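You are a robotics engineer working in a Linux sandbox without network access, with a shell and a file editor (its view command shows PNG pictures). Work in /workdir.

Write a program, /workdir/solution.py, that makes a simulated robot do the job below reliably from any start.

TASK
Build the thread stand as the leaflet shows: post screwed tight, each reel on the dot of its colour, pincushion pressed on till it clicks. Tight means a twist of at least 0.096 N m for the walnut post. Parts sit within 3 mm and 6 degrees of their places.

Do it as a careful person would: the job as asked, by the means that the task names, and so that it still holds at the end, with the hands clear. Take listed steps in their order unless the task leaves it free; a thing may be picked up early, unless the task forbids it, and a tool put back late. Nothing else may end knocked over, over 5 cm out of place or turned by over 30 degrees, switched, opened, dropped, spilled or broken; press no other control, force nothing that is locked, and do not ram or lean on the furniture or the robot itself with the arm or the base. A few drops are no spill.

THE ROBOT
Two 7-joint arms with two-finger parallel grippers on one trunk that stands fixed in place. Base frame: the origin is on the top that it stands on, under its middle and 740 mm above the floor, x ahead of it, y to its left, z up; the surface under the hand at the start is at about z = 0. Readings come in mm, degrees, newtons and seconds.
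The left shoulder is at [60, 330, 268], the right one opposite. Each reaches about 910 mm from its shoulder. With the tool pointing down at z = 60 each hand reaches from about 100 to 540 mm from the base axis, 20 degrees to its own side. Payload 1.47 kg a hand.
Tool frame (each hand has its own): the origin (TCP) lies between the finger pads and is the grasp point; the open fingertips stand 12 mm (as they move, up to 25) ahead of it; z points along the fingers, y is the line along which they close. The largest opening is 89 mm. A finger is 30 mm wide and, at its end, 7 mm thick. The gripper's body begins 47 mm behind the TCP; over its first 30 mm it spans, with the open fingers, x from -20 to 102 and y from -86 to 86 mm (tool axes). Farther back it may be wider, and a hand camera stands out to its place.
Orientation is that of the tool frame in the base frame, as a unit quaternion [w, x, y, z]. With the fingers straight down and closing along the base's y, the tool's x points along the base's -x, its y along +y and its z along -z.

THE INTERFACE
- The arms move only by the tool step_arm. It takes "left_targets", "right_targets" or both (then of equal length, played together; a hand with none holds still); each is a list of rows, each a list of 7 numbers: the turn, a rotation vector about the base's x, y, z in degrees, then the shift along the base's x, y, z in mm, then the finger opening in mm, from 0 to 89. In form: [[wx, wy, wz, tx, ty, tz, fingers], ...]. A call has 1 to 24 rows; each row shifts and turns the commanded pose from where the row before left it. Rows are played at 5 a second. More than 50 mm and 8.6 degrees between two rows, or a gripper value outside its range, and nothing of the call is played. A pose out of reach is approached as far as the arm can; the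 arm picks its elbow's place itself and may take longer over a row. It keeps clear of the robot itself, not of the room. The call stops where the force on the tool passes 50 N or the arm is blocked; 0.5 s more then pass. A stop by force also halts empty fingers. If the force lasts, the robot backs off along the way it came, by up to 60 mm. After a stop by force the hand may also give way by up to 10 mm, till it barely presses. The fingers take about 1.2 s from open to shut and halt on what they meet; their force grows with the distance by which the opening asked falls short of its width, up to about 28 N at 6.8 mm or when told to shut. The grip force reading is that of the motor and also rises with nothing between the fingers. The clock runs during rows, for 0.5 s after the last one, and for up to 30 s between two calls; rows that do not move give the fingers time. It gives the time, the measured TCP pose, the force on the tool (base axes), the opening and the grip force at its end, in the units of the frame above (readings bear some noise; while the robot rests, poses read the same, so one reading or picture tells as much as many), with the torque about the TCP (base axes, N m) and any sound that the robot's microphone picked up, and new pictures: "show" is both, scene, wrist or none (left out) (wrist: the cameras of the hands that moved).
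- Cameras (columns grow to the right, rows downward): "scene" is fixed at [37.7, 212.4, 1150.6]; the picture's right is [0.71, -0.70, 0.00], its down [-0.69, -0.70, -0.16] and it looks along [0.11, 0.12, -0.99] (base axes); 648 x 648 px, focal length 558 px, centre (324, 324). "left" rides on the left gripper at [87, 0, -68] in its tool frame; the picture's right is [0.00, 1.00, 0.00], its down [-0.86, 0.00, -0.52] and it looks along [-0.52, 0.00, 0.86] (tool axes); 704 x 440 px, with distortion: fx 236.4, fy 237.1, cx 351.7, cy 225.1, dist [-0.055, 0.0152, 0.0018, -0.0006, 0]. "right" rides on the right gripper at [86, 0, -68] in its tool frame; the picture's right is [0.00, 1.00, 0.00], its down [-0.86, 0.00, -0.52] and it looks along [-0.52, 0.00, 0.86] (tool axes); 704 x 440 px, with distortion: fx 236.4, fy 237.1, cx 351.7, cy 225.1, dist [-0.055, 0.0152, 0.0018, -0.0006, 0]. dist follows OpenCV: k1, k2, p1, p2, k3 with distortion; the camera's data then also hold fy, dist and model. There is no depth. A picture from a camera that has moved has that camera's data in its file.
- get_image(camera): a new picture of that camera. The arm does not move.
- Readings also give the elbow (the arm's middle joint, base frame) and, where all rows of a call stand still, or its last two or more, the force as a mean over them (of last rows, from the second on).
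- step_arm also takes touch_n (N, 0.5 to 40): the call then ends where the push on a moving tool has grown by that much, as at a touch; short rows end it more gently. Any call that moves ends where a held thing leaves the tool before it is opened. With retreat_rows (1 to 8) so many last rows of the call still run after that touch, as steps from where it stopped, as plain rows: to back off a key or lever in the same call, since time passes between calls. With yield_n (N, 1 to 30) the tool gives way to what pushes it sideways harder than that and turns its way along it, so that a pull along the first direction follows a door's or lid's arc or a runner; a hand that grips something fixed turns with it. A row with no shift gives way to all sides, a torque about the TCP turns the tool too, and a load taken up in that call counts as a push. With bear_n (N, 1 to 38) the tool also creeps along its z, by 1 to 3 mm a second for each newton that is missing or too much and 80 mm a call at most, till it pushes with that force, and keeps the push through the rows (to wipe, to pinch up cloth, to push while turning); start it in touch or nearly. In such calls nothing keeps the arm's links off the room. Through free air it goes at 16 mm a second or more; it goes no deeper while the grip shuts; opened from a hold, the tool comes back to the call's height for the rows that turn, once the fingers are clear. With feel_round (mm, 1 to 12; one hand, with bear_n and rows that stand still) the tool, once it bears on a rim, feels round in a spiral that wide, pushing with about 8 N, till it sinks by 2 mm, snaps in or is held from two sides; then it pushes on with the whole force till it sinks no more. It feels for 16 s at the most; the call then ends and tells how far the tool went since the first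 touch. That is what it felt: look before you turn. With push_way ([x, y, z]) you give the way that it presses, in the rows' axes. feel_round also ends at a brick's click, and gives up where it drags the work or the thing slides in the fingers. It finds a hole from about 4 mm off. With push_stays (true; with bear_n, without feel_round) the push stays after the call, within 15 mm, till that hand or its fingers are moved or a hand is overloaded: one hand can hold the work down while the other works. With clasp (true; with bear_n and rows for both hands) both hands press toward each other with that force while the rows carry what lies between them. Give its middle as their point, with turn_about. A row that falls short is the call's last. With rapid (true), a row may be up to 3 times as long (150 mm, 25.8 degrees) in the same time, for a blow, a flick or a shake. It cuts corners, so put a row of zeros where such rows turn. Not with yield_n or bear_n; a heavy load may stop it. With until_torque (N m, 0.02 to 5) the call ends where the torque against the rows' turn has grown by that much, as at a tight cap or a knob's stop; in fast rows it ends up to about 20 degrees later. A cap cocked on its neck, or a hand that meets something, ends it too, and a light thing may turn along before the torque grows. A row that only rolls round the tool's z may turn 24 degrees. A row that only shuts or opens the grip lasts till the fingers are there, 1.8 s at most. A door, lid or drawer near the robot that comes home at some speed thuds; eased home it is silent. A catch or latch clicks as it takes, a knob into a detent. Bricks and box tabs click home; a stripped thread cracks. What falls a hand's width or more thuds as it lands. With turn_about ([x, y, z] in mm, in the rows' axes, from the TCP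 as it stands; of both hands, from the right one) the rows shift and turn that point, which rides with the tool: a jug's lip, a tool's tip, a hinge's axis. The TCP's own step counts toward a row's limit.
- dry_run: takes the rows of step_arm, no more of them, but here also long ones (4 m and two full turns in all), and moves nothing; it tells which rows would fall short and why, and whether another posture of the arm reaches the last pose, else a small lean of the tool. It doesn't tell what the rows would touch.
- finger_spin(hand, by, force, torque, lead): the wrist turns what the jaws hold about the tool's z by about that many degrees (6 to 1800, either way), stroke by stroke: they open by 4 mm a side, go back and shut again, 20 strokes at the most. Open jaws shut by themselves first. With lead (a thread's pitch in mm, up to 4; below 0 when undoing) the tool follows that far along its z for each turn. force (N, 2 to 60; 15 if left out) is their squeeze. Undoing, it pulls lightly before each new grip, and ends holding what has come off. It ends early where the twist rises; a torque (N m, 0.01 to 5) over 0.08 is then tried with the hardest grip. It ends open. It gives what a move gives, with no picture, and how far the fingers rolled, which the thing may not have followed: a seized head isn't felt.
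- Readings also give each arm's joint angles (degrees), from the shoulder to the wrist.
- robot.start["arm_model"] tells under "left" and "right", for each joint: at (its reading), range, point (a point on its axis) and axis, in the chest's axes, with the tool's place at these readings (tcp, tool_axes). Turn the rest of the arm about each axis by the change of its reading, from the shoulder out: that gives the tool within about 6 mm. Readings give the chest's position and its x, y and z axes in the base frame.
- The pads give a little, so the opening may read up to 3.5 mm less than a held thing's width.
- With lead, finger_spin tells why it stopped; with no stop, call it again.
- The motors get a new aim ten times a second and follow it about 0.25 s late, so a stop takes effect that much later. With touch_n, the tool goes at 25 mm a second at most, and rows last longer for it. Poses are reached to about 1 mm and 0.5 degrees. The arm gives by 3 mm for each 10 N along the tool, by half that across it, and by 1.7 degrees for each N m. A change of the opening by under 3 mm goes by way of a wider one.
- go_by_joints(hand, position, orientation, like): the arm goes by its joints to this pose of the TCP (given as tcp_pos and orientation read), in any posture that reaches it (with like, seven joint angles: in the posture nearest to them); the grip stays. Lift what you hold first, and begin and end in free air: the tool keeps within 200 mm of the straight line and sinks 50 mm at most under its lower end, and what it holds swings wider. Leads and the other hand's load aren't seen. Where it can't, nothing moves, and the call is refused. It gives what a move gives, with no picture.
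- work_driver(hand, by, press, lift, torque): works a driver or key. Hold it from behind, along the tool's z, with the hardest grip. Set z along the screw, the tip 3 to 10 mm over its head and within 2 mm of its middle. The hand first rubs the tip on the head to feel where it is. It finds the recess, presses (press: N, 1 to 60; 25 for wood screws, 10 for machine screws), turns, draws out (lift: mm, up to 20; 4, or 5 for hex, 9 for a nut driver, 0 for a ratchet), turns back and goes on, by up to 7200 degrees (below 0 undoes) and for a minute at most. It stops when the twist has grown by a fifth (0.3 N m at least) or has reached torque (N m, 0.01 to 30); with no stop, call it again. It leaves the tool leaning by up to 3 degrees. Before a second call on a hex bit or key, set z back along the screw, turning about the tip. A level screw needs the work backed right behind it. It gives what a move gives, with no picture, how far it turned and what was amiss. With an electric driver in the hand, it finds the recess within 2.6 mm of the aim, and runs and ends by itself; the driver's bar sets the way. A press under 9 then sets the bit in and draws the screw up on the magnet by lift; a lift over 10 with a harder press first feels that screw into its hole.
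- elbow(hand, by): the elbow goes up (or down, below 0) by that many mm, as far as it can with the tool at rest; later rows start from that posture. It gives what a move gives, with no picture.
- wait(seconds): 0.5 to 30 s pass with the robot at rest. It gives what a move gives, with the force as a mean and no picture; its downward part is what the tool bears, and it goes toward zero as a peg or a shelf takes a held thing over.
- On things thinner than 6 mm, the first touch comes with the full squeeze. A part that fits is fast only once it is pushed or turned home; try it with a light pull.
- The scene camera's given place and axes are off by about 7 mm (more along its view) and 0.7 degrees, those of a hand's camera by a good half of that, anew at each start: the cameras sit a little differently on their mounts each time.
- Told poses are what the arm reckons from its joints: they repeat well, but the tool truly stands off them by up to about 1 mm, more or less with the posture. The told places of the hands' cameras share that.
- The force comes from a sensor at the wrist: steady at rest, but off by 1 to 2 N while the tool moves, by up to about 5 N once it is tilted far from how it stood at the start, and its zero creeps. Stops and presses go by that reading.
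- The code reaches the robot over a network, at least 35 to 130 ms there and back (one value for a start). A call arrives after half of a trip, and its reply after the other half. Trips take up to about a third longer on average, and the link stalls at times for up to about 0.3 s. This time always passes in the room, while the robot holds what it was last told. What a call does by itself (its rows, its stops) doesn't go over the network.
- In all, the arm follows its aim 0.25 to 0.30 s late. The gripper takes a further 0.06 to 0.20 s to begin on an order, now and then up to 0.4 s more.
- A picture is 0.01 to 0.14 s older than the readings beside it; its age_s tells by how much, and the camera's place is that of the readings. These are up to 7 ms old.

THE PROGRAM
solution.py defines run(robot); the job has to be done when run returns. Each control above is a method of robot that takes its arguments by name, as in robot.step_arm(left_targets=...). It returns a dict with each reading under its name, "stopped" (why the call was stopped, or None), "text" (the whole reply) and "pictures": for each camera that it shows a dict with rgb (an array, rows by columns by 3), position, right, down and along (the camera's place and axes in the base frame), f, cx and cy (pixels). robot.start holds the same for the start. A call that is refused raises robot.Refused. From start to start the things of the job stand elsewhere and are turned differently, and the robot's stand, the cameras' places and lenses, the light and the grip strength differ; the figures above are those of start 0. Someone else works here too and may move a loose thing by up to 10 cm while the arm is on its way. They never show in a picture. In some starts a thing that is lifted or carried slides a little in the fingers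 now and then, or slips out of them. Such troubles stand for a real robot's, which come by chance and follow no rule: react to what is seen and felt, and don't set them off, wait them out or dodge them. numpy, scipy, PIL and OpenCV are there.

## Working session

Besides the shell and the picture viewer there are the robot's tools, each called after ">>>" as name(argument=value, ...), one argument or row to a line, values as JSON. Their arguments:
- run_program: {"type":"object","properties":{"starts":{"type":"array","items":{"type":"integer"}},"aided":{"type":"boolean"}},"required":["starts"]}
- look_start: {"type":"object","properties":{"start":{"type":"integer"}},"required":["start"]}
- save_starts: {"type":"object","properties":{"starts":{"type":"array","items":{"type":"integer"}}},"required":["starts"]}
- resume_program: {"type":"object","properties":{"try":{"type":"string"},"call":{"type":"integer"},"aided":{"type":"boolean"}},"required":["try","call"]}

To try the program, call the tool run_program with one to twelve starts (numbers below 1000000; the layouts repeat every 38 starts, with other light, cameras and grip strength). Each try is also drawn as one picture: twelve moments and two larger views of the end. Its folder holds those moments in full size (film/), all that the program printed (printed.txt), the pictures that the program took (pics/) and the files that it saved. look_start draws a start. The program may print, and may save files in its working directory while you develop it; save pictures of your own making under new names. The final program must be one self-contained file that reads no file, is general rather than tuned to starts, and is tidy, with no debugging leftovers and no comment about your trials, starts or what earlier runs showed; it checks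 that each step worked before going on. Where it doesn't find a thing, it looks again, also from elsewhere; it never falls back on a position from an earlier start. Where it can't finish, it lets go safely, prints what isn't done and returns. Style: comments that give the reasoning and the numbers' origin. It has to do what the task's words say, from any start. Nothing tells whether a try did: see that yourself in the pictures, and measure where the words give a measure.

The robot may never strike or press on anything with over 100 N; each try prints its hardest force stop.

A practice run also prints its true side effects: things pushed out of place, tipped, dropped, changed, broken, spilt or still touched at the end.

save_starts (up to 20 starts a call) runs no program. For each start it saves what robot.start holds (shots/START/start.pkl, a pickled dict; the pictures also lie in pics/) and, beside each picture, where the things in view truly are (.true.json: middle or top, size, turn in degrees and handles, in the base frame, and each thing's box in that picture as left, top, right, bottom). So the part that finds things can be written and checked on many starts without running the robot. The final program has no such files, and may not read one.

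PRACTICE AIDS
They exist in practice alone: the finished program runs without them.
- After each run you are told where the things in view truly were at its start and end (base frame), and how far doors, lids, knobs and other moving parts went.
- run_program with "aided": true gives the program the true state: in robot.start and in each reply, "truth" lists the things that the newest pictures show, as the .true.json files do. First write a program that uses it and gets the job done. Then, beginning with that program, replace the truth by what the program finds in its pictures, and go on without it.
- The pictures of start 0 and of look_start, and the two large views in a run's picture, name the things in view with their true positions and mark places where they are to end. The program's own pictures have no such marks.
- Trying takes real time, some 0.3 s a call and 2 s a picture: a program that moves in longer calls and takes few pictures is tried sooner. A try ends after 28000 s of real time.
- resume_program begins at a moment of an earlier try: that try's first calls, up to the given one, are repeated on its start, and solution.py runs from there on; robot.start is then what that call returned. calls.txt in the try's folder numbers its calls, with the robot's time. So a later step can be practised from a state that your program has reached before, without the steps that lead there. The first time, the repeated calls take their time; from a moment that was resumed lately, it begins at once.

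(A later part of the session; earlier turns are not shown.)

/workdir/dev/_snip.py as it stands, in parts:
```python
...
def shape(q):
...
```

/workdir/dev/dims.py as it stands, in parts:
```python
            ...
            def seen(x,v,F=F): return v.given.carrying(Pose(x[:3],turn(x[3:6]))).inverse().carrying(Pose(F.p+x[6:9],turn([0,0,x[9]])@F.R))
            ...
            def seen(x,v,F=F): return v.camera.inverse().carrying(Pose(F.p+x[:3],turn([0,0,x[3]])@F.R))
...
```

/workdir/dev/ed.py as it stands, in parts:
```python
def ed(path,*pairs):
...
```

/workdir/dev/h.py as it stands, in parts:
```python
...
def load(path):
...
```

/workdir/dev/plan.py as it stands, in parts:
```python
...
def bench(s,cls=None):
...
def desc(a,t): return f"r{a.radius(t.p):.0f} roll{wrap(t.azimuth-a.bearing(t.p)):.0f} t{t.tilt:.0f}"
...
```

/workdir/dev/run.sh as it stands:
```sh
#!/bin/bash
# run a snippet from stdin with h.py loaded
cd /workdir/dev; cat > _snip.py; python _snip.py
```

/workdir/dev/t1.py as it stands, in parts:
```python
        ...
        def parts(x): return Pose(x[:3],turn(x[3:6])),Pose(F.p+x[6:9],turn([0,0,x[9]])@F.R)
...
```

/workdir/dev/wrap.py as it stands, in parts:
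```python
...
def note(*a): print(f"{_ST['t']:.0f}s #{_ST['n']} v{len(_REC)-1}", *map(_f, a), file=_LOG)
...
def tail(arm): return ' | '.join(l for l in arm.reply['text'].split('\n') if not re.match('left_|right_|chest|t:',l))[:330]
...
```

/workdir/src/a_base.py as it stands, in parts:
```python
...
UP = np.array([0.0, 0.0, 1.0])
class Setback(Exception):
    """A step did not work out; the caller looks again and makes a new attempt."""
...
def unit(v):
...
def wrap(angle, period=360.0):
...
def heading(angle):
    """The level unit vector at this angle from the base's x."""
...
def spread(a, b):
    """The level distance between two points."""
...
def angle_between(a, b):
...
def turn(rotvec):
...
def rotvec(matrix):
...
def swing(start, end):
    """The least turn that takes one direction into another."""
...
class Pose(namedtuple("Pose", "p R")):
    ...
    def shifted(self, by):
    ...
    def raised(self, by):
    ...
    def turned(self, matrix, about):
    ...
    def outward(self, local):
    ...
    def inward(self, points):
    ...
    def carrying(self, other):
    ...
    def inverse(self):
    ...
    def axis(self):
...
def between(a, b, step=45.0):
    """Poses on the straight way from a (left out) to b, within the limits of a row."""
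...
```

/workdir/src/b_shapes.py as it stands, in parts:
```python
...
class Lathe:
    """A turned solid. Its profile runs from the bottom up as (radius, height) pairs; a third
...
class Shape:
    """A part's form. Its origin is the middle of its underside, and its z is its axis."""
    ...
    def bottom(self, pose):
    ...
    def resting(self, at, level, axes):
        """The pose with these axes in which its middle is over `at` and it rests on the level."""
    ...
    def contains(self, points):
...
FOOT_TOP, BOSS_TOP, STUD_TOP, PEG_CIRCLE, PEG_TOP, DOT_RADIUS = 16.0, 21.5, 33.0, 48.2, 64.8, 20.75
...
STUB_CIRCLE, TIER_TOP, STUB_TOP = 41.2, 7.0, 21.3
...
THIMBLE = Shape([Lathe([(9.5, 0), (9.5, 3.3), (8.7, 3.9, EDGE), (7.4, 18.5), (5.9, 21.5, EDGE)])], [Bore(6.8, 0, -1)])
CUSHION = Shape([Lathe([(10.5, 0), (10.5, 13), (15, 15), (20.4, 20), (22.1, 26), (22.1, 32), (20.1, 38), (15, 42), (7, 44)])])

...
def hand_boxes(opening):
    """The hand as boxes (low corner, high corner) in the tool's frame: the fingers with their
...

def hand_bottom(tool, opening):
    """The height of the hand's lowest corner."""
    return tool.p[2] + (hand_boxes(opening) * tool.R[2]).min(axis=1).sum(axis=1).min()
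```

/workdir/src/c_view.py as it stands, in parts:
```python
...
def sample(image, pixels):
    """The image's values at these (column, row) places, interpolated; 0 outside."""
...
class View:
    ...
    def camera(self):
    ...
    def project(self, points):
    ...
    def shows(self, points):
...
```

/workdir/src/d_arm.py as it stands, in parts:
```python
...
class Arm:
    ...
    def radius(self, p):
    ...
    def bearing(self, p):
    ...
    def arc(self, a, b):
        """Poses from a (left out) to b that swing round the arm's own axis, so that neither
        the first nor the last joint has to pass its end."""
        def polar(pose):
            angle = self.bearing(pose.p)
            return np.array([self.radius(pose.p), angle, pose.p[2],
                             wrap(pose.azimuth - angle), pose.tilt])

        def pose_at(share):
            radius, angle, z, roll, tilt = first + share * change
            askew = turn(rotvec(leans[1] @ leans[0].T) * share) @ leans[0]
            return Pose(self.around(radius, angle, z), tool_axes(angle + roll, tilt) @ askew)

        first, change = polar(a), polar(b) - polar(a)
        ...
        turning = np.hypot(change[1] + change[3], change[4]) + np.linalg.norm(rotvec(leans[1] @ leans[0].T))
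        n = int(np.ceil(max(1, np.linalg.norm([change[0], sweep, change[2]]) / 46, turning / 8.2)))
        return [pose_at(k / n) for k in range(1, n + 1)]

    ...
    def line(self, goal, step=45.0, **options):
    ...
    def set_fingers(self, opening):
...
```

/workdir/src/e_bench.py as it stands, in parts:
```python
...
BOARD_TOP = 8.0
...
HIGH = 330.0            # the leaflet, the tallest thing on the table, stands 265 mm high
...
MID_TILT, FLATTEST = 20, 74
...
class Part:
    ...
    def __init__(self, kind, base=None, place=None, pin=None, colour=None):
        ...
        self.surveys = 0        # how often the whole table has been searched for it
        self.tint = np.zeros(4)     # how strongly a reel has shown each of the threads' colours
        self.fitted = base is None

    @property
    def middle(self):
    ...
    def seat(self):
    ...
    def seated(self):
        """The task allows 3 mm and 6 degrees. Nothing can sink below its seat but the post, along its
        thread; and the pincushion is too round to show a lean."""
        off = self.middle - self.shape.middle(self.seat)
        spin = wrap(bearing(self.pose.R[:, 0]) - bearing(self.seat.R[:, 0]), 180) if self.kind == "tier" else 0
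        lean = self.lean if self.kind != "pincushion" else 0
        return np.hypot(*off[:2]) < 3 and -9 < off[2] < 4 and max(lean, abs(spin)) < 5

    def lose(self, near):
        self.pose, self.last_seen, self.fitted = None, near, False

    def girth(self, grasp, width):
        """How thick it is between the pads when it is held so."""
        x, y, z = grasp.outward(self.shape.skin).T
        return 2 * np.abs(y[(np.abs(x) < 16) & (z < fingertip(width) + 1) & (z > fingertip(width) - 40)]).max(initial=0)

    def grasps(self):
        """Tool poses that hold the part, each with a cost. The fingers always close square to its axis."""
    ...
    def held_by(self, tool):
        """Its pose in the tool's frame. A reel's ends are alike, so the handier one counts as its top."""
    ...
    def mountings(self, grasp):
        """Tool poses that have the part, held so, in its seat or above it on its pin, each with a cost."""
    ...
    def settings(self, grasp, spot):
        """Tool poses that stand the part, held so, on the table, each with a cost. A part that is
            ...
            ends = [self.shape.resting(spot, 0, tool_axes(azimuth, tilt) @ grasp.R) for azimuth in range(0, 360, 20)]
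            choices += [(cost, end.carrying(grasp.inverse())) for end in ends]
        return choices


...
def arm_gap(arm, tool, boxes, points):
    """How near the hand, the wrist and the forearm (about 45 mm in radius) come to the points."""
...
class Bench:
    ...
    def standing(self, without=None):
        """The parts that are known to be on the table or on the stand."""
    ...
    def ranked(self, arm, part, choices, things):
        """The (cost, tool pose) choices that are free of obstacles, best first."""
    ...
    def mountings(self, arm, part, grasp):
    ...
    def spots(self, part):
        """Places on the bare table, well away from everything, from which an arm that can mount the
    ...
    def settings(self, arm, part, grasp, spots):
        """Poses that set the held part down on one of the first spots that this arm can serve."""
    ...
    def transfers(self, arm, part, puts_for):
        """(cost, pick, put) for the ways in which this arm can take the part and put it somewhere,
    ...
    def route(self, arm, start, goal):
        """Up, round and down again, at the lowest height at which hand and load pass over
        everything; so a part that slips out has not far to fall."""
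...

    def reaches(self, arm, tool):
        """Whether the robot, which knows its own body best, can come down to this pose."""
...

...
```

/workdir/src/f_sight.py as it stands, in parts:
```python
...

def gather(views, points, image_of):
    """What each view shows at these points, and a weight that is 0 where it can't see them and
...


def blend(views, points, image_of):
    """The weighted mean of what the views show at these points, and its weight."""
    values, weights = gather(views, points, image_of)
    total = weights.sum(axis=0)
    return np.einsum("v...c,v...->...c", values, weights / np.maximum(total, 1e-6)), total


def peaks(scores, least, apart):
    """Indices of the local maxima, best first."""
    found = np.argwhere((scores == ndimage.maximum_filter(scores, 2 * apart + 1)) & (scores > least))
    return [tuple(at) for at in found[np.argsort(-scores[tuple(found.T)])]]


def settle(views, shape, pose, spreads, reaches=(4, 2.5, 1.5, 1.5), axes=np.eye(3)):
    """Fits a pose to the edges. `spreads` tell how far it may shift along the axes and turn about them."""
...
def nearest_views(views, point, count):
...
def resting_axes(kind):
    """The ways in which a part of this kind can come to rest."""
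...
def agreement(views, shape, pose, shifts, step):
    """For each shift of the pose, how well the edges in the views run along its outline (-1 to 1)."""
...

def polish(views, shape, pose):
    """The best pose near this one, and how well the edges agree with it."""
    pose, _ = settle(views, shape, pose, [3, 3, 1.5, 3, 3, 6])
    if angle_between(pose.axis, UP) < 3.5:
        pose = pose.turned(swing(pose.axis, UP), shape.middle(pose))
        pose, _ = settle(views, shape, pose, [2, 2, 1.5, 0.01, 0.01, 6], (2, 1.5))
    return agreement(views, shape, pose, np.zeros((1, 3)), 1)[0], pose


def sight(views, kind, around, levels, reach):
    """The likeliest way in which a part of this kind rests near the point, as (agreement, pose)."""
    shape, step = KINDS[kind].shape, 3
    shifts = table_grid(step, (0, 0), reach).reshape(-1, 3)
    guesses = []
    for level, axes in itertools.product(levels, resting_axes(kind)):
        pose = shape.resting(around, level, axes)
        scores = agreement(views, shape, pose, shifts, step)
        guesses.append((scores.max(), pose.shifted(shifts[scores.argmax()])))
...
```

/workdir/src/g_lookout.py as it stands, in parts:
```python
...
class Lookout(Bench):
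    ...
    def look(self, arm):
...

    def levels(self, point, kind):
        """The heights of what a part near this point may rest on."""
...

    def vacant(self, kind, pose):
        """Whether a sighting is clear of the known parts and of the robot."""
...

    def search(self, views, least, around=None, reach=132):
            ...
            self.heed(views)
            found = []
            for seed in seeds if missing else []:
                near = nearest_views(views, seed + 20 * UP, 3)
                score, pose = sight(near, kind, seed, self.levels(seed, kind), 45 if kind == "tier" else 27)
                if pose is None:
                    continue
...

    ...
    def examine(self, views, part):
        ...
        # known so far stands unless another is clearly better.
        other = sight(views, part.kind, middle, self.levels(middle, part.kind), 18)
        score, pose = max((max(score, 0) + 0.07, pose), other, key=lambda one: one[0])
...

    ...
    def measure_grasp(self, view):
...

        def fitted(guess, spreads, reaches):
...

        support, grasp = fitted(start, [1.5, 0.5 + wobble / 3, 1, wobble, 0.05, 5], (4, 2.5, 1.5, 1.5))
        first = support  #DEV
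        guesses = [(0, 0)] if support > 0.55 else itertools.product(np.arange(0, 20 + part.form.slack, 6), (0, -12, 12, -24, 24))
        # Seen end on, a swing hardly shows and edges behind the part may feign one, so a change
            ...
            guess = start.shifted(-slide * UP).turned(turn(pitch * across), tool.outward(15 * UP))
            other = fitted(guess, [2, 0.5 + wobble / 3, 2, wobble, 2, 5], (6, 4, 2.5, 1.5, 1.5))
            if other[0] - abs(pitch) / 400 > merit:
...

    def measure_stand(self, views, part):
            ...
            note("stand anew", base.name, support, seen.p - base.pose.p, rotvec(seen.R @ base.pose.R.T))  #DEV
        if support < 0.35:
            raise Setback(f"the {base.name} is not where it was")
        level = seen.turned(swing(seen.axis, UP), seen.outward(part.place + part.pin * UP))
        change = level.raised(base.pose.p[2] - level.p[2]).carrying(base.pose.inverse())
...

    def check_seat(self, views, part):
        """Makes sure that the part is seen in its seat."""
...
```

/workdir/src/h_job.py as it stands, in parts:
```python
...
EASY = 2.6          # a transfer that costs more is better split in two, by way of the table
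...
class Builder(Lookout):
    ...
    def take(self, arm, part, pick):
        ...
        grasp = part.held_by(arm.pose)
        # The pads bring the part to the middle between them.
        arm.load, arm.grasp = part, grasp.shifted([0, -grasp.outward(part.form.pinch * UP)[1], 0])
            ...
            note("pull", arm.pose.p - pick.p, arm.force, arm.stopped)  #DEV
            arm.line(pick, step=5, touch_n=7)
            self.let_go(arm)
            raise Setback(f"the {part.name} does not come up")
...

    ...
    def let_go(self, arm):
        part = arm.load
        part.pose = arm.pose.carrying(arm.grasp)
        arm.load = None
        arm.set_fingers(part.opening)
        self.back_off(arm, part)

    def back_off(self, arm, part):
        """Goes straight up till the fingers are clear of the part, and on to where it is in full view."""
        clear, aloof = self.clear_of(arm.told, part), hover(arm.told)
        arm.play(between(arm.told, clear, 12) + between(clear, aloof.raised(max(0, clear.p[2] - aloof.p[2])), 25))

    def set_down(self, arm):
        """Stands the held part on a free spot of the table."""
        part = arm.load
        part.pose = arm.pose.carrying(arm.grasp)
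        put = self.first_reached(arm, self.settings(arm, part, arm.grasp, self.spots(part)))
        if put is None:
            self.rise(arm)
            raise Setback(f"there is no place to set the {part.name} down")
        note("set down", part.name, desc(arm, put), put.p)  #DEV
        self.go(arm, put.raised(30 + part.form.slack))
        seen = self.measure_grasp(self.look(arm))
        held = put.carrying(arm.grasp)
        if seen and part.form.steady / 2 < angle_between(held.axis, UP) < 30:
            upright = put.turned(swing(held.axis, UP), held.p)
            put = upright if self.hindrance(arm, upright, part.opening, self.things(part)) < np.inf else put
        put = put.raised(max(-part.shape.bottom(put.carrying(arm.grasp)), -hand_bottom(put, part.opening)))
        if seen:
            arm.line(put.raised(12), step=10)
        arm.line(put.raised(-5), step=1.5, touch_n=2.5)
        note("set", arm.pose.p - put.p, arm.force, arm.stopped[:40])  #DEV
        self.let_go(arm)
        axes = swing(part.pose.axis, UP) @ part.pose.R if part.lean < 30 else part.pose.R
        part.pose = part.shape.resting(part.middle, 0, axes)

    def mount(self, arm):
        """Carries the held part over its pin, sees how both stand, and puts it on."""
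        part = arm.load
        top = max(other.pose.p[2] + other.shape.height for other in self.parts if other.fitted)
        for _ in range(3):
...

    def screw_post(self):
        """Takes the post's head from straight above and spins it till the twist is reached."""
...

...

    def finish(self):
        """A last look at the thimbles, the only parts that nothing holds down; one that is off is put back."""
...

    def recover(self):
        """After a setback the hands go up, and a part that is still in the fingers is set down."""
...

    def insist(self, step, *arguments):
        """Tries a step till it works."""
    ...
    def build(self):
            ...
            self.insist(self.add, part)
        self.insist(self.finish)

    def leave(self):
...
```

View /tmp/a.png

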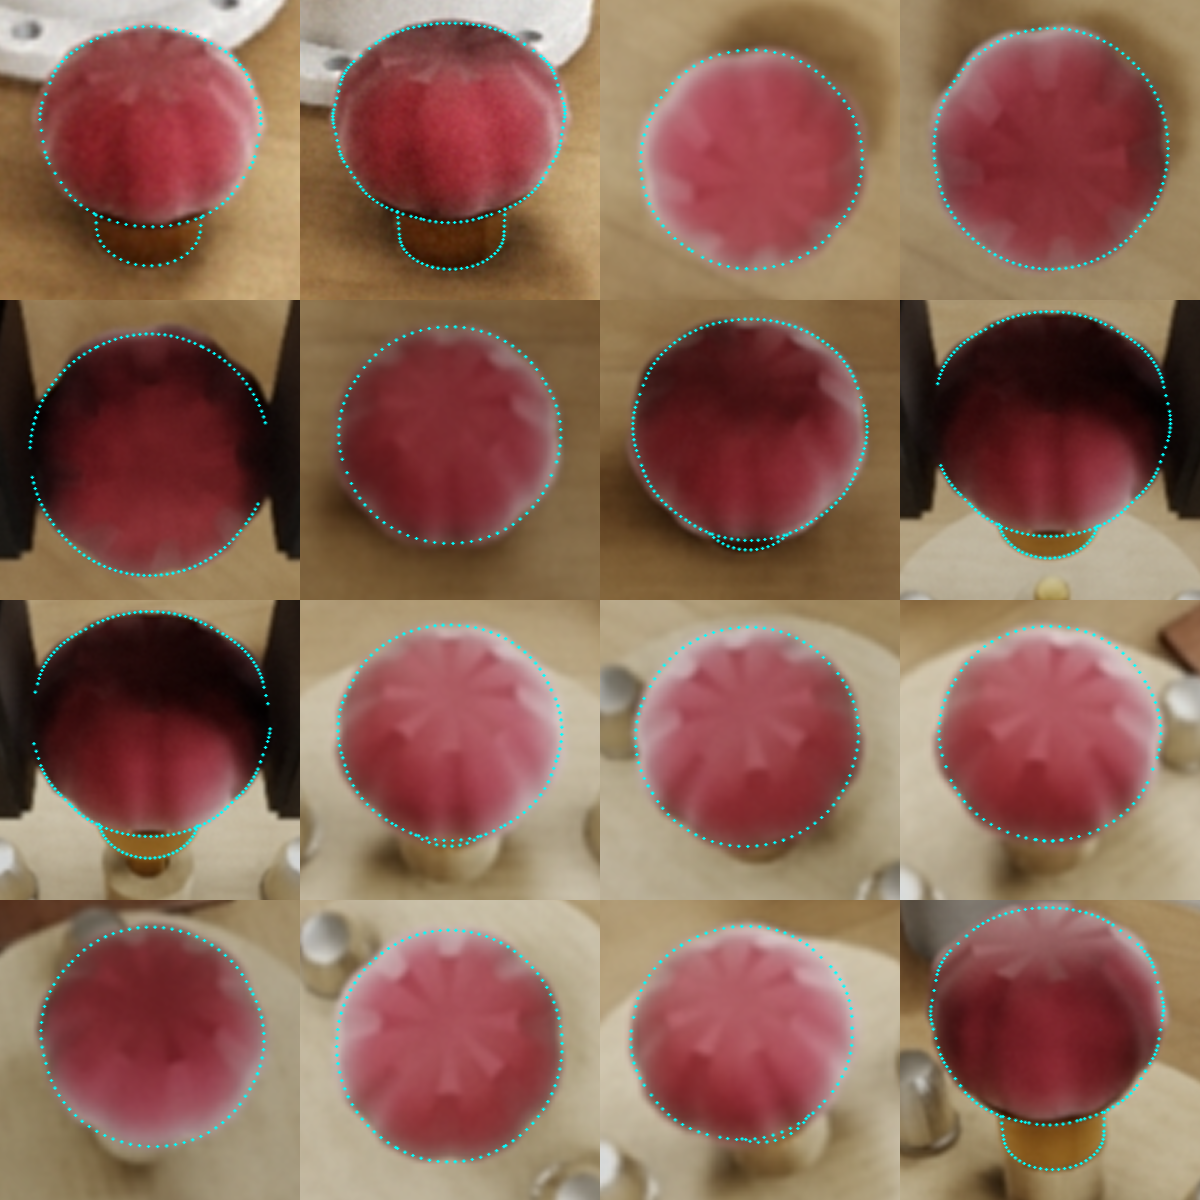

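```bash
cd /workdir/dev; cat ed.py; python - <<'E'
from ed import ed
ed('b_shapes.py',
 'CUSHION = Shape([Lathe([(10.5, 0), (10.5, 13), (15, 15), (20.4, 20), (22.1, 26), (22.1, 32), (20.1, 38), (15, 42), (7, 44)])])',
 'CUSHION = Shape([Lathe([(11.8, 0), (11.8, 14), (13.5, 14.1), (19.9, 20), (22.2, 26), (22.3, 32), (20.1, 38), (15.6, 42),\n                        (8.5, 44)])])',
 '''def hand_bottom(tool, opening):
    """The height of the hand's lowest corner."""
    return tool.p[2] + (hand_boxes(opening) * tool.R[2]).min(axis=1).sum(axis=1).min()
''','''def lowest_corner(tool, boxes):
    return tool.p[2] + (boxes * tool.R[2]).min(axis=1).sum(axis=1).min()


def hand_bottom(tool, opening):
    return lowest_corner(tool, hand_boxes(opening))

''')
ed('d_arm.py','turning / 8.2)','turning / 7.8)')
ed('e_bench.py',
 '''        self.tint = np.zeros(4) ''','''        self.handled = False    # once it has been lifted, it may have fallen anywhere
        self.tint = np.zeros(4) ''',
 ('        """The task allows 3 mm','    def lose(self'),
 '''        """The task allows 3 mm and 6 degrees. Nothing can sink below its seat but the post, along its
        thread. The pincushion's lobes blur its place and hide its lean, but its click vouches for both."""
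        off = self.middle - self.shape.middle(self.seat)
        if self.kind == "pincushion":
            return self.clicked and np.linalg.norm(off) < 7
        spin = wrap(bearing(self.pose.R[:, 0]) - bearing(self.seat.R[:, 0]), 180) if self.kind == "tier" else 0
        return np.hypot(*off[:2]) < 3 and -9 < off[2] < 4 and max(self.lean, abs(spin)) < 5

''',
 '''        self.fitted = base is None
''','''        self.clicked = False    # whether a click was heard as it was put on
        self.fitted = base is None
''',
 '''        x, y, z = grasp.outward(self.shape.skin).T
''','''        core = self.shape.skin[np.hypot(*self.shape.skin[:, :2].T) < self.form.width / 2 + 2]
        x, y, z = grasp.outward(core).T
''',
 '''            choices += [(cost, end.carrying(grasp.inverse())) for end in ends]
''','''            tools = [end.carrying(grasp.inverse()) for end in ends]
            # Where the fingers would meet the table first, the part has to fall the rest of the way.
            fall = max(0, 1.5 - min(hand_bottom(tools[0], opening) for opening in (self.form.width, self.opening)))
            choices += [(cost + fall / 2, tool.raised(fall)) for tool in tools]
''',
 ('        """Up, round and down again','    def reaches('),
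 '''        """Up, round and down again, no higher than hand and load need to pass over everything:
        so a part that slips out has not far to fall."""
        things = np.vstack([self.things(), self.clutter])
        boxes, slack, least = hand_boxes(round(arm.opening)), 0, max(start.p[2], goal.p[2])
        if arm.load:
            skin = arm.grasp.outward(arm.load.shape.skin)
            boxes = np.vstack([boxes, [[skin.min(axis=0), skin.max(axis=0)]]])
            slack = arm.load.form.slack
            least = min(start.p[2] + slack, goal.p[2])
        wanted = max(5, min(25, *(arm_gap(arm, pose, boxes, things) - 2 for pose in (start, goal))))

        def height(pose):
            for z in np.arange(least, max(least, HIGH + 60) + 1, 25)[::-1]:
                sunk = pose.raised(z - slack - pose.p[2])
                if arm_gap(arm, sunk, boxes, things) < wanted or lowest_corner(sunk, boxes) < 15:
                    return min(z + 25, max(least, HIGH + 60))
            return least

        stages = [start] + arm.arc(start, goal)
        heights = ndimage.maximum_filter1d([height(pose) for pose in stages], 3)
        heights[[0, -1]] = np.maximum(heights[[0, -1]], [start.p[2], goal.p[2]])
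        # One climb and one descent, each by 40 mm a stage at most.
        steps = np.arange(len(stages))
        heights = (heights - 40 * np.abs(steps - steps[:, None])).max(axis=1)
        heights = np.minimum(np.maximum.accumulate(heights), np.maximum.accumulate(heights[::-1])[::-1])
        corners = [start] + [pose.raised(z - pose.p[2]) for pose, z in zip(stages, heights)] + [goal]
        return [pose for a, b in zip(corners, corners[1:]) if not np.allclose(np.c_[a], np.c_[b])
                for pose in between(a, b, 48)] or [goal]

''')
ed('f_sight.py',
 ('def polish(','def sight('),
 '''def polish(views, shape, pose):
    """The best pose near this one, and how well the edges agree with it. A slight lean is mostly
    feigned by shade and sheen, so it only counts if it fits clearly better than none."""
    def rated(pose, bonus=0.0):
        score = agreement(views, shape, pose, np.zeros((1, 3)), 1)[0]
        return score + bonus, score, pose

    pose, _ = settle(views, shape, pose, [3, 3, 1.5, 3, 3, 6])
    lean, fits = angle_between(pose.axis, UP), [rated(pose)]
    if lean < 15:
        pose = pose.turned(swing(pose.axis, UP), shape.middle(pose))
        pose, _ = settle(views, shape, pose, [2, 2, 1.5, 0.01, 0.01, 6], (2, 1.5))
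        fits.append(rated(pose, 1 if lean < 3.5 else 0.08))
    return max(fits, key=lambda one: one[0])[1:]


''')
ed('g_lookout.py',
 ('    def levels(','    def vacant('),
 '''    def levels(self, point, kind, on_stand):
        """The heights of what a part near this point may rest on."""
        levels = [0.0]
        if (np.linalg.norm((self.boards - point)[:, :2], axis=1) < 60).any():
            levels.append(BOARD_TOP)
        for part, top in ((self.foot, FOOT_TOP), (self.tier, TIER_TOP)):
            if on_stand and part.fitted and part.kind != kind and spread(part.pose.p, point) < part.shape.radius + 15:
                levels.append(part.pose.p[2] + top)
        return levels

''',
 '''            found = []
            for seed in seeds if missing else []:
                near = nearest_views(views, seed + 20 * UP, 3)
                score, pose = sight(near, kind, seed, self.levels(seed, kind), 45 if kind == "tier" else 27)
''','''            # In a single view, pegs and reels can pass for a thimble.
            on_stand, found = len(views) > 1 and any(part.handled for part in missing), []
            for seed in seeds if missing else []:
                near = nearest_views(views, seed + 20 * UP, 3)
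                score, pose = sight(near, kind, seed, self.levels(seed, kind, on_stand), 45 if kind == "tier" else 27)
''',
 'self.levels(middle, part.kind), 18)','self.levels(middle, part.kind, part.handled), 18)',
 '''        support, grasp = fitted(start''','''        # The pincushion is too round to show a swing, and is held at its centre of weight.
        pitches, play = ((0,), 0.05) if part is self.cushion else ((0, -12, 12, -24, 24), 2)
        support, grasp = fitted(start''',
 'np.arange(0, 20 + part.form.slack, 6), (0, -12, 12, -24, 24))','np.arange(0, 20 + part.form.slack, 6), pitches)',
 '[2, 0.5 + wobble / 3, 2, wobble, 2, 5]','[2, 0.5 + wobble / 3, 2, wobble, play, 5]',
 ('        level = seen.turned(swing(seen.axis, UP), seen.outward','    def check_seat'),
 '''        yaw = turn((bearing(seen.R[:, 0]) - bearing(base.pose.R[:, 0])) * UP)
        was, now = (pose.outward(part.place + part.pin * UP) for pose in (base.pose, seen))
        for other in self.parts:
            if other.fitted:
                other.pose = other.pose.turned(yaw, was).shifted((now - was) * [1, 1, 0])

''',
 'if support < 0.35:\n            raise Setback(f"the {base.name} is not where','if support < 0.42:\n            raise Setback(f"the {base.name} is not where')
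ed('h_job.py',
 '''        # The pads bring the part''','''        part.handled = True
        # The pads bring the part''',
 ('        part = arm.load\n        arm.told, arm.clicked = arm.pose, False','    def screw_post'),
 '''        part = arm.load
        arm.told, arm.clicked = arm.pose, False
        note("aim", arm.pose.p - put.p, rotvec(arm.pose.R @ put.R.T))  #DEV

        def sinks_to(height):
            level = put.raised(arm.told.p[2] - put.p[2])
            arm.play([level] + between(level, put.raised(early if early > 1 else -3), 2), touch_n=4)
            note("slide", part.name, arm.pose.p - put.p, arm.force, arm.width, arm.stopped[:40])  #DEV
            return arm.pose.p[2] - put.p[2] < max(height, early + 2) or arm.width < 3 or arm.clicked

        # A first stop may be a mere graze. Once a part is well on its pin, it finds its own way
        # down, better than when it is held.
        if not any(sinks_to(max(part.pin - 12, 3)) for _ in range(2)):
            arm.play([arm.told] * 3, bear_n=8, feel_round=4, push_way=[0, 0, -1])
            note("feel", arm.pose.p - put.p, arm.force, tail(arm))  #DEV
            arm.told = arm.pose
            put = put.shifted((arm.pose.p - put.p) * [1, 1, 0])
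            if not sinks_to(part.pin - 3):
                raise Setback(f"the {part.name} does not find its pin")
        if part is self.cushion and arm.width > 3:
            self.press(arm)
        part.clicked = arm.clicked
        self.let_go(arm)
        self.check_seat([self.look(arm)], part)

    def press(self, arm):
        """Presses no harder than it takes, since the arm also pushes sideways as it gives. Between
        pushes the fingers open, so that a pincushion that is cocked can right itself."""
        for force in (10, 16, 24, 32):
            if arm.clicked:
                return
            if force > 10:
                arm.set_fingers(self.cushion.opening)
                arm.set_fingers(0)
            arm.play([arm.told] * 8, bear_n=force, push_way=[0, 0, -1])
            arm.told = arm.pose
            note("press", force, arm.pose.p, arm.force, tail(arm))  #DEV

''',
 ('    def finish(self):','    def recover('),'',
 '        self.insist(self.finish)\n','')
E
grep -n "clicked" ../src/*.py
```

```text
def ed(path,*pairs):
    p='/workdir/src/'+path; s=open(p).read()
    for old,new in zip(pairs[::2],pairs[1::2]):
        if isinstance(old,tuple):
            i=s.index(old[0]); j=s.index(old[1],i) if old[1] else len(s); s=s[:i]+new+s[j:]
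        else:
            assert s.count(old)==1,(s.count(old),old); s=s.replace(old,new)
    open(p,'w').write(s)
../src/d_arm.py:24:        self.clicked = False                        # whether a click was heard as it moved
../src/d_arm.py:41:        self.clicked |= any("snap" in line or "click" in line for line in reply["text"].splitlines() if "heard" in line)
../src/e_bench.py:48:        self.clicked = False    # whether a click was heard as it was put on
../src/e_bench.py:74:            return self.clicked and np.linalg.norm(off) < 7
../src/h_job.py:204:        arm.told, arm.clicked = arm.pose, False
../src/h_job.py:211:            return arm.pose.p[2] - put.p[2] < max(height, early + 2) or arm.width < 3 or arm.clicked
../src/h_job.py:224:        part.clicked = arm.clicked
../src/h_job.py:232:            if arm.clicked:
```

```bash
cd /workdir/dev; python - <<'E'
from ed import ed
ed('f_sight.py',
 ('def gather(','def peaks('),
 '''def blend(views, points, image_of):
    """The mean of what the views show at these points, and its weight. A view counts by the number
    of pixels that it has for a patch of the table there."""
    total, weights = 0, 0
    for view in views:
        way = (view.camera.p - points) / 400
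        weight = view.shows(points) * way[..., 2].clip(0) / np.linalg.norm(way, axis=-1) ** 3
        total = total + sample(image_of(view), view.project(points)) * weight[..., None]
        weights = weights + weight
    return total / np.maximum(weights, 1e-6)[..., None], weights


''')
ed('h_job.py',
 '''            arm.line(pick, step=5, touch_n=7)
''','''            part.clicked = True
            arm.line(pick, step=5, touch_n=7)
''')
ed('e_bench.py','# whether a click was heard as it was put on','# whether it was heard to click, or has withstood a pull')
E
sed -i 's/part\.clicked/part.fast/g; s/self\.clicked = False    # whether it was heard/self.fast = False       # whether it was heard/; s/return self.clicked and np/return self.fast and np/' ../src/e_bench.py ../src/h_job.py; grep -n "\.fast\|clicked" ../src/*.py; cat plan.py; cat fake.py
```

```text
../src/d_arm.py:24:        self.clicked = False                        # whether a click was heard as it moved
../src/d_arm.py:41:        self.clicked |= any("snap" in line or "click" in line for line in reply["text"].splitlines() if "heard" in line)
../src/e_bench.py:48:        self.fast = False       # whether it was heard to click, or has withstood a pull
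../src/e_bench.py:74:            return self.fast and np.linalg.norm(off) < 7
../src/h_job.py:120:            part.fast = True
../src/h_job.py:205:        arm.told, arm.clicked = arm.pose, False
../src/h_job.py:212:            return arm.pose.p[2] - put.p[2] < max(height, early + 2) or arm.width < 3 or arm.clicked
../src/h_job.py:225:        part.fast = arm.clicked
../src/h_job.py:233:            if arm.clicked:
# offline planner test on the true layouts
from h import *
import json,time
def things(s):
    T={}
    for f in glob.glob(f'/workdir/shots/{s}/pics/*.true.json')+glob.glob(f'/workdir/runs/00[78]_start{s}/data.pkl'):
        d=json.load(open(f))['things'] if f.endswith('json') else pickle.load(open(f,'rb'))['things']
        for t in [t for t in d if 'size' in t]:
            if not any(k[0]==t['name'] and spread(k[1],t['centre'])<10 for k in T): T[(t['name'],tuple(t['centre']))]=t
    return list(T.values())
def bench(s,cls=None):
    st=pickle.load(open(f'/workdir/shots/{s}/start.pkl','rb')); B=(cls or Bench)(types.SimpleNamespace(start=st)); T=things(s)
    g=table_grid(4).reshape(-1,3); brd=np.zeros(len(g),bool); cl=brd.copy()
    for t in T:
        n=t['name'].split()[-1]; P=Pose(np.array([*t['centre'][:2],0.]),turn([0,0,t['yaw']])); l=np.abs(P.inward(g))
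        if n=='board': brd|=(l[:,0]<t['size'][0]/2)&(l[:,1]<t['size'][1]/2)
        elif n=='leaflet':
            cl|=(l[:,0]<t['size'][0]/2+20)&(l[:,1]<t['size'][1]/2+30)
        elif n in KINDS:
            p=next(p for p in B.parts if p.kind==n and p.pose is None); lv=8 if t['foot_top_z'][0]>5 else 0
            ax=P.R if t['tilt']<20 else P.R@turn([KINDS[n].lying*(-1 if n=='thimble' else 1)*-1,0,0])
            p.pose=p.shape.resting(P.p,lv,ax)
    B.boards=g[brd]+8*UP; c=g[cl]; c=c[((c[:,:2]-c[0,:2])%24==0).all(1)]; B.clutter=(c[:,None]+np.linspace(20,265,8)[:,None]*UP).reshape(-1,3)
    B.bare=g[~brd&~cl&(g[:,0]>-20)&(g[:,0]<(950 if B.foot.pose.p[0]>400 else 700))&(np.abs(g[:,1])<(380 if B.foot.pose.p[0]>400 else 700))]; B.top=g
    return B
def desc(a,t): return f"r{a.radius(t.p):.0f} roll{wrap(t.azimuth-a.bearing(t.p)):.0f} t{t.tilt:.0f}"
if __name__=='__main__':
  for s in map(int,sys.argv[1:]):
    B=bench(s); t0=time.time(); o=[]
    for p in B.parts[1:]:
        for k in range(3):
            if p.pose is None: o.append(p.name[:4]+'?'); break
            best=min([(*op[0],a) for a in B.arms if (op:=B.transfers(a,p,lambda g:B.mountings(a,p,g)))],key=lambda q:q[0],default=None)
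            if best and (best[0]<4.5 or k):
                c,pick,put,a=best; o.append(f"{p.name[:4]}:{a.side[0]}{c:.1f}"+(f"[{desc(a,pick)}>{desc(a,put)}]" if c>2 else '')); break
            sp=B.spots(p)
            b2=min([(*op[0],a) for a in B.arms if (op:=B.transfers(a,p,lambda g:B.settings(a,p,g,sp)))],key=lambda q:q[0],default=None)
            if not b2: o.append(f"{p.name[:4]}:FAIL({len(sp)},{best and round(best[0],1)})"); break
            c,pick,put,a=b2; q=put.carrying(p.held_by(pick)); o.append(f"({best and round(best[0],1)})stage:{a.side[0]}{c:.1f}[{desc(a,pick)}>{desc(a,put)} {q.p[:2].round()} lean{angle_between(q.axis,UP):.0f}]")
            p.pose=Pose(q.p*[1,1,0],np.eye(3))
        else: o.append('LOOP')
        p.pose=p.seat; p.fitted=True
        if p.kind=='post': p.pose=p.pose.raised(-5.5)
    print(s,f'{time.time()-t0:.0f}s',*o,flush=True)
from plan import *
import h
class Fake:
    class Refused(Exception): pass
    def __init__(s,st):
        s.start=st; s.r=dict(st); s.B=None; s.t=0
    def pose(s,side):
        w,x,y,z=s.r[side+'_orientation']; return Pose(np.array(s.r[side+'_tcp_pos'],float),Rotation.from_quat([x,y,z,w]).as_matrix())
    def put(s,side,P):
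        x,y,z,w=Rotation.from_matrix(P.R).as_quat(); s.r=dict(s.r); s.r[side+'_orientation']=[w,x,y,z]; s.r[side+'_tcp_pos']=list(P.p)
        a=[a for a in s.B.arms if a.side==side][0]; j=list(s.r[side+'_joint angles']); j[0]=a.sense*a.bearing(a.posture(P)[0]); j[4]=0; j[5]=80; s.r[side+'_joint angles']=j; s.r['stopped']=None; s.r['text']='heard click'
    def step_arm(s,**k):
        side='left' if 'left_targets' in k else 'right'; P=s.pose(side); rows=k[side+'_targets']; assert 1<=len(rows)<=24
        for r in rows:
            assert np.linalg.norm(r[:3])<=8.6 and np.linalg.norm(r[3:6])<=50,r
            P=Pose(P.p+r[3:6],turn(r[:3])@P.R)
        s.put(side,P); s.r[side+'_gripper_width']=r[6] or s.cur.form.width; s.t+=len(rows)*.2+.6; return s.r
    def dry_run(s,**k): return {'text':'ok'}
    def go_by_joints(s,**k): return s.r
    def finger_spin(s,**k): s.r=dict(s.r,stopped='torque asked'); return s.r
h.sounds=h.tail=lambda a:''
class T(Builder):
    def look(s,arm): return None
    def examine(s,v,p): s.robot.cur=p
    def mind_neighbours(s,*a): pass
    def measure_grasp(s,*a): return True
    def measure_stand(s,*a): pass
    def get_bearings(s,*a): s.foot_found=s.foot.pose.p; s.robot.cur=s.foot
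    def check_seat(s,v,p): p.pose=p.seat
for s in map(int,sys.argv[1:]):
    B=bench(s,T); B.robot=Fake(B.robot.start); B.robot.B=B; B.widen_swings()
    for a in B.arms: a.robot=B.robot
    log=[]; h.note=lambda *a: log.append(' '.join(map(h._f,a))) if a[0] in('plan','SETBACK','set down','mount','drag') else None
    B.build(); print(s,round(B.robot.t),[p.name for p in B.parts if not p.fitted]); print('\n'.join(log))
```

```bash
cd /workdir/dev; cat > drops.py <<'E'
# planner test for parts that fell somewhere near the stand
from plan import *
rng=np.random.default_rng(int(sys.argv[1])); kinds=sys.argv[2].split(','); N=int(sys.argv[3])
for n in range(N):
    s=rng.choice([0,6,0,14,35,22]); B=bench(s); kind=kinds[n%len(kinds)]; p=next(q for q in B.parts if q.kind==kind) if kind!='reel' else B.parts[2+rng.integers(4)]
    for q in B.parts[1:B.parts.index(p)]:
        q.pose=q.seat; q.fitted=True
        if q.kind=='post': q.pose=q.pose.raised(-5.5)
    p.pose=None
    while True:
        at=B.foot.pose.p+rng.uniform(20,260)*heading(rng.uniform(0,360)); ax=resting_axes(kind); w=np.array([3 if abs(a[2,2])>.9 else 1 for a in ax],float); ax=ax[rng.choice(len(ax),p=w/w.sum())]
        lv=16 if spread(at,B.foot.pose.p)<72 else 8 if cdist([at[:2]],B.boards[:,:2]).min()<4 else 0
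        pose=p.shape.resting(at,lv,ax); sk=pose.outward(p.shape.skin)
        if at[0]>0 and not any(q.shape.contains(q.pose.inward(sk+.5*UP)).any() or p.shape.contains(pose.inward(q.pose.outward(q.shape.skin))-.5*UP).any() for q in B.standing()) and cdist(sk[:,:2],B.pillars[:,:2]).min()>6 and min(a.radius(at) for a in B.arms)>64 and np.hypot(*at[:2])>52 and (lv or cdist(sk[:,:2],B.boards[:,:2]).min()>3): break
    p.pose=pose; o=[f'{s} {p.name} at {at[:2].round()} lv{lv} foot{spread(at,B.foot.pose.p):.0f} col{min(a.radius(at) for a in B.arms):.0f} lean{p.lean:.0f}:']; t0=time.time()
    for k in range(4):
        best=min([(*op[0],a) for a in B.arms if (op:=B.transfers(a,p,lambda g:B.mountings(a,p,g)))],key=lambda q:q[0],default=None)
        if best and (best[0]<EASY or k): o.append(f"mount {best[0]:.1f}"); break
        sp=B.spots(p)
        b2=min([(*op[0],a) for a in B.arms if (op:=B.transfers(a,p,lambda g:B.settings(a,p,g,sp)))],key=lambda q:q[0],default=None)
        if not b2: o.append(f"mount* {best[0]:.1f}" if best else f"FAIL picks={[len(B.ranked(a,p,p.grasps(),B.things(p))) for a in B.arms]}"); break
        c,pick,put,a=b2; q=put.carrying(p.held_by(pick)); lean=angle_between(q.axis,UP); o.append(f"stage {c:.1f}[t{pick.tilt:.0f}>t{put.tilt:.0f} lean{lean:.0f} fall{p.shape.bottom(q):.0f}]")
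        ax=swing(q.axis,UP)@q.R if lean<p.form.steady*1.5 else q.R if lean>165 else turn(unit(np.cross(UP,q.axis))*(p.form.lying-lean))@q.R
        p.pose=p.shape.resting(p.shape.middle(q),0,ax)
    else: o.append('LOOP')
    print(*o,f'{time.time()-t0:.0f}s',flush=True)
E
(timeout 520 python drops.py 1 thimble,reel 40 > /tmp/d1.txt 2>&1 & timeout 520 python drops.py 2 post,pincushion,thimble 36 > /tmp/d2.txt 2>&1; wait); cat /tmp/d1.txt /tmp/d2.txt
```

```text
0 thimble at [398. 395.] lv0 foot248 col344 lean180: stage 3.4[t50>t-28 lean102 fall5] stage 6.1[t-10>t74 lean14 fall1] mount 0.9 40s
14 green reel at [ 312. -305.] lv0 foot122 col253 lean90: FAIL picks=[0, 0] 1s
6 thimble at [345. 176.] lv0 foot152 col324 lean98: stage 14.3[t18>t-28 lean52 fall0] stage 9.1[t-18>t60 lean20 fall0] mount 1.0 45s
22 red reel at [ 513. -139.] lv0 foot99 col491 lean90: mount 0.7 1s
0 thimble at [380. 184.] lv0 foot136 col352 lean180: stage 3.5[t40>t-28 lean112 fall3] stage 7.6[t-10>t74 lean14 fall1] mount 1.0 46s
0 green reel at [220. 348.] lv8 foot150 col161 lean0: mount 0.8 3s
35 thimble at [241. -75.] lv8 foot253 col312 lean0: mount 1.1 2s
0 red reel at [88. 65.] lv0 foot206 col266 lean90: stage 1.0[t-28>t62 lean0 fall-0] mount 0.9 8s
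0 thimble at [103. 237.] lv0 foot147 col102 lean0: stage 2.8[t-10>t-10 lean0 fall-0] mount 0.9 3s
0 blue reel at [58. 76.] lv0 foot225 col254 lean90: stage 3.1[t-28>t60 lean2 fall1] mount 0.6 5s
14 thimble at [  34. -211.] lv0 foot222 col122 lean98: stage 8.2[t-28>t60 lean10 fall5] mount 1.0 3s
22 yellow reel at [564. 152.] lv0 foot209 col534 lean90: stage 6.8[t60>t-28 lean2 fall-0] mount 0.6 21s
0 thimble at [ 18. 240.] lv0 foot230 col99 lean98: FAIL picks=[0, 0] 0s
6 yellow reel at [403. 102.] lv0 foot213 col412 lean0: stage 3.3[t-18>t-18 lean0 fall-0] mount 0.6 10s
0 thimble at [352. 117.] lv0 foot136 col362 lean98: stage 3.1[t-10>t74 lean14 fall0] mount 0.9 38s
14 red reel at [ 419. -342.] lv0 foot218 col360 lean90: mount 2.0 1s
6 thimble at [244. 349.] lv0 foot204 col185 lean98: stage 5.3[t-10>t74 lean14 fall1] mount 0.9 14s
6 blue reel at [307. 337.] lv0 foot218 col247 lean90: stage 1.1[t-18>t72 lean0 fall0] mount 0.6 20s
0 thimble at [210. 110.] lv0 foot96 col266 lean98: FAIL picks=[0, 0] 1s
14 blue reel at [ 157. -226.] lv0 foot102 col142 lean0: mount 1.1 2s
35 thimble at [319.  -1.] lv0 foot180 col419 lean98: stage 2.8[t60>t-28 lean10 fall0] mount 0.9 37s
22 blue reel at [360. 103.] lv0 foot194 col377 lean90: stage 2.4[t-18>t72 lean0 fall0] mount 0.6 12s
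22 thimble at [573.  26.] lv0 foot108 col596 lean98: FAIL picks=[0, 0] 1s
0 blue reel at [284. -50.] lv8 foot253 col359 lean90: stage 1.7[t-28>t62 lean0 fall-0] mount 0.6 32s
35 thimble at [ 634. -131.] lv8 foot163 col608 lean98: stage 14.0[t10>t-28 lean60 fall-0] stage 12.3[t-10>t-28 lean80 fall0] stage 12.3[t-10>t-28 lean80 fall0] stage 12.3[t-10>t-28 lean80 fall0] LOOP 41s
35 blue reel at [454. -47.] lv16 foot39 col485 lean0: FAIL picks=[0, 0] 4s
14 thimble at [ 203. -200.] lv16 foot52 col194 lean98: FAIL picks=[0, 0] 1s
22 blue reel at [287. -76.] lv8 foot205 col341 lean0: mount 0.6 5s
0 thimble at [212. 312.] lv8 foot116 col153 lean98: stage 15.4[t-28>t-28 lean98 fall0] stage 12.3[t-10>t-28 lean80 fall-0] stage 12.3[t-10>t-28 lean80 fall-0] stage 12.3[t-10>t-28 lean80 fall-0] LOOP 61s
22 yellow reel at [564. 138.] lv0 foot196 col539 lean90: stage 3.9[t50>t-28 lean12 fall-0] mount 0.6 8s
0 thimble at [192. 335.] lv8 foot145 col133 lean98: stage 6.3[t-18>t60 lean20 fall0] mount 0.9 4s
35 yellow reel at [560. -55.] lv16 foot68 col571 lean90: FAIL picks=[0, 0] 1s
35 thimble at [364.  68.] lv0 foot174 col401 lean98: stage 3.2[t-10>t74 lean14 fall1] mount 1.0 40s
0 red reel at [338. 199.] lv0 foot93 col307 lean90: FAIL picks=[0, 0] 1s
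22 post at [ 467. -206.] lv0 foot164 col426 lean90: mount 0.3 0s
6 pincushion at [286. 275.] lv0 foot155 col233 lean70: mount 1.0 1s
35 thimble at [ 411. -140.] lv0 foot121 col399 lean180: stage 3.5[t50>t-28 lean102 fall5] stage 1.9[t60>t-28 lean10 fall0] mount 0.9 42s
35 post at [349.  66.] lv0 foot184 col392 lean90: stage 4.3[t-10>t74 lean6 fall0] mount 0.3 16s
6 pincushion at [306.  60.] lv0 foot143 col365 lean70: mount 2.1 1s
0 thimble at [331. 156.] lv0 foot96 col322 lean98: FAIL picks=[0, 0] 1s
14 post at [ 110. -101.] lv0 foot175 col234 lean90: stage 2.9[t-18>t72 lean0 fall-0] mount 0.3 16s
35 pincushion at [ 597. -174.] lv0 foot162 col560 lean70: mount 0.3 1s
0 thimble at [325.  53.] lv0 foot167 col383 lean98: stage 3.2[t-18>t60 lean20 fall0] mount 0.9 38s
22 post at [390. 115.] lv0 foot186 col394 lean90: stage 6.3[t-18>t72 lean0 fall-0] mount 0.7 33s
0 pincushion at [349. 122.] lv0 foot130 col356 lean70: mount 0.3 1s
6 thimble at [306. 131.] lv0 foot112 col316 lean98: stage 12.6[t-10>t-28 lean80 fall0] stage 8.9[t-18>t60 lean20 fall0] mount 1.4 45s
0 post at [284. 311.] lv0 foot118 col225 lean90: mount 2.2 0s
35 pincushion at [ 622. -104.] lv8 foot141 col606 lean70: mount 2.5 0s
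0 thimble at [ 77. 193.] lv0 foot168 col138 lean180: stage 3.4[t50>t-28 lean102 fall5] stage 12.3[t-10>t-28 lean80 fall0] stage 12.3[t-10>t-28 lean80 fall0] stage 12.3[t-10>t-28 lean80 fall0] LOOP 74s
14 post at [ 463. -181.] lv0 foot208 col429 lean90: stage 9.4[t-10>t74 lean6 fall0] mount 1.0 32s
0 pincushion at [413. 340.] lv0 foot219 col353 lean0: mount 1.6 1s
0 thimble at [391. 206.] lv0 foot146 col353 lean98: stage 2.7[t60>t-28 lean10 fall0] mount 1.5 38s
22 post at [564. -91.] lv0 foot89 col558 lean90: FAIL picks=[0, 0] 1s
6 pincushion at [384. 230.] lv0 foot205 col339 lean70: stage 6.6[t-28>t42 lean0 fall-0] mount 0.8 34s
0 thimble at [393.  97.] lv0 foot180 col407 lean98: stage 2.5[t50>t-28 lean20 fall0] mount 0.9 24s
0 post at [444. 268.] lv0 foot211 col389 lean90: stage 6.2[t60>t-28 lean2 fall-0] mount 0.9 36s
35 pincushion at [386. -13.] lv0 foot113 col455 lean70: mount 1.2 1s
14 thimble at [ 371. -217.] lv0 foot117 col331 lean98: stage 16.0[t-10>t-28 lean80 fall-0] stage 7.9[t-10>t74 lean14 fall-0] mount 1.0 42s
0 post at [268. 179.] lv16 foot31 col256 lean90: FAIL picks=[0, 0] 1s
22 pincushion at [557. 136.] lv0 foot191 col533 lean70: stage 7.1[t0>t70 lean0 fall-0] mount 0.7 28s
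```

```bash
cd /workdir/dev; ./run.sh <<'E'
from plan import *
B=bench(35); p=next(q for q in B.parts if q.kind=='thimble')
for q in B.parts[1:B.parts.index(p)]:
    q.pose=q.seat; q.fitted=True
p.pose=THIMBLE.resting(np.array([634,-131,0.]),8,turn(98*heading(0)))
sp=B.spots(p); print(np.array(sp)[:,:2].tolist())
for az in range(0,360,45):
    p.pose=THIMBLE.resting(sp[0],0,turn(98*heading(az))); out=[]
    for a in B.arms:
        for c,pick in B.ranked(a,p,p.grasps(),B.things(p)):
            g=p.held_by(pick); up=MID_TILT+wrap(np.degrees(np.arctan2(g.axis[0],-g.axis[2]))-MID_TILT)
            if -50<up<96: out.append((a.side[0],round(c,1),desc(a,pick),round(up)))
    print(az,out[:5])
print(sorted({(round(t.tilt),round(wrap(t.azimuth-bearing(p.pose.axis))),round(t.p[2])) for c,t in p.grasps()}))
E
```

```text
[[570.0, -210.0], [610.0, -290.0], [490.0, -210.0], [530.0, -290.0], [410.0, -210.0], [450.0, -290.0], [550.0, 110.0], [470.0, 110.0], [370.0, -290.0], [330.0, -210.0], [350.0, 30.0], [390.0, 110.0], [570.0, -130.0], [270.0, 30.0], [230.0, -210.0], [270.0, 110.0], [190.0, 30.0], [190.0, 110.0], [210.0, 190.0], [150.0, -210.0]]
0 [('r', np.float64(0.3), 'r523 roll-103 t-10', 88), ('r', np.float64(0.3), 'r523 roll-103 t-18', 80), ('r', np.float64(0.6), 'r523 roll-103 t-10', 88), ('r', np.float64(0.6), 'r521 roll78 t50', -48), ('r', np.float64(0.7), 'r522 roll-102 t-28', 70)]
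45 [('r', np.float64(0.3), 'r526 roll-58 t-10', 88), ('r', np.float64(0.4), 'r527 roll-58 t-18', 80), ('r', np.float64(0.6), 'r528 roll-58 t-10', 88), ('r', np.float64(0.7), 'r529 roll-57 t-28', 70), ('r', np.float64(0.9), 'r524 roll-58 t-10', 88)]
90 [('r', np.float64(0.3), 'r528 roll-13 t-10', 88), ('r', np.float64(0.3), 'r530 roll-13 t-18', 80), ('r', np.float64(0.6), 'r531 roll-13 t-10', 88), ('r', np.float64(0.7), 'r533 roll-13 t-28', 70), ('r', np.float64(0.9), 'r525 roll-13 t-10', 88)]
135 [('r', np.float64(0.3), 'r527 roll32 t-10', 88), ('r', np.float64(0.4), 'r529 roll31 t-18', 80), ('r', np.float64(0.6), 'r530 roll31 t-10', 88), ('r', np.float64(0.7), 'r531 roll31 t-28', 70), ('r', np.float64(0.9), 'r525 roll32 t-10', 88)]
180 [('l', np.float64(1.1), 'r740 roll136 t-10', 88), ('l', np.float64(1.5), 'r738 roll136 t-10', 88), ('l', np.float64(1.6), 'r742 roll137 t-10', 88), ('l', np.float64(2.1), 'r738 roll136 t-18', 80), ('l', np.float64(2.3), 'r736 roll136 t-10', 88)]
225 [('r', np.float64(2.0), 'r524 roll122 t-10', 88), ('r', np.float64(2.1), 'r522 roll121 t-10', 88), ('r', np.float64(2.7), 'r521 roll121 t-10', 88)]
270 [('l', np.float64(0.4), 'r732 roll48 t60', -38), ('l', np.float64(0.6), 'r733 roll47 t50', -48), ('l', np.float64(0.8), 'r739 roll-133 t-18', 80), ('l', np.float64(1.0), 'r740 roll-133 t-10', 88), ('l', np.float64(1.0), 'r734 roll47 t60', -38)]
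315 [('r', np.float64(0.4), 'r511 roll33 t60', -38), ('r', np.float64(0.6), 'r512 roll33 t50', -48), ('r', np.float64(1.0), 'r508 roll33 t60', -38), ('r', np.float64(1.0), 'r513 roll32 t60', -38), ('r', np.float64(1.0), 'r521 roll-148 t-10', 88)]
[(-28, -180, 32), (-28, 0, 32), (-18, -180, 31), (-18, 0, 31), (-10, -180, 30), (-10, 0, 30), (0, -180, 27), (0, 0, 27), (10, -180, 30), (10, 0, 30), (18, -180, 31), (18, 0, 31), (28, -180, 32), (28, 0, 32), (40, -180, 31), (40, 0, 31), (50, -180, 30), (50, 0, 30), (60, -180, 28), (60, 0, 28)]
```

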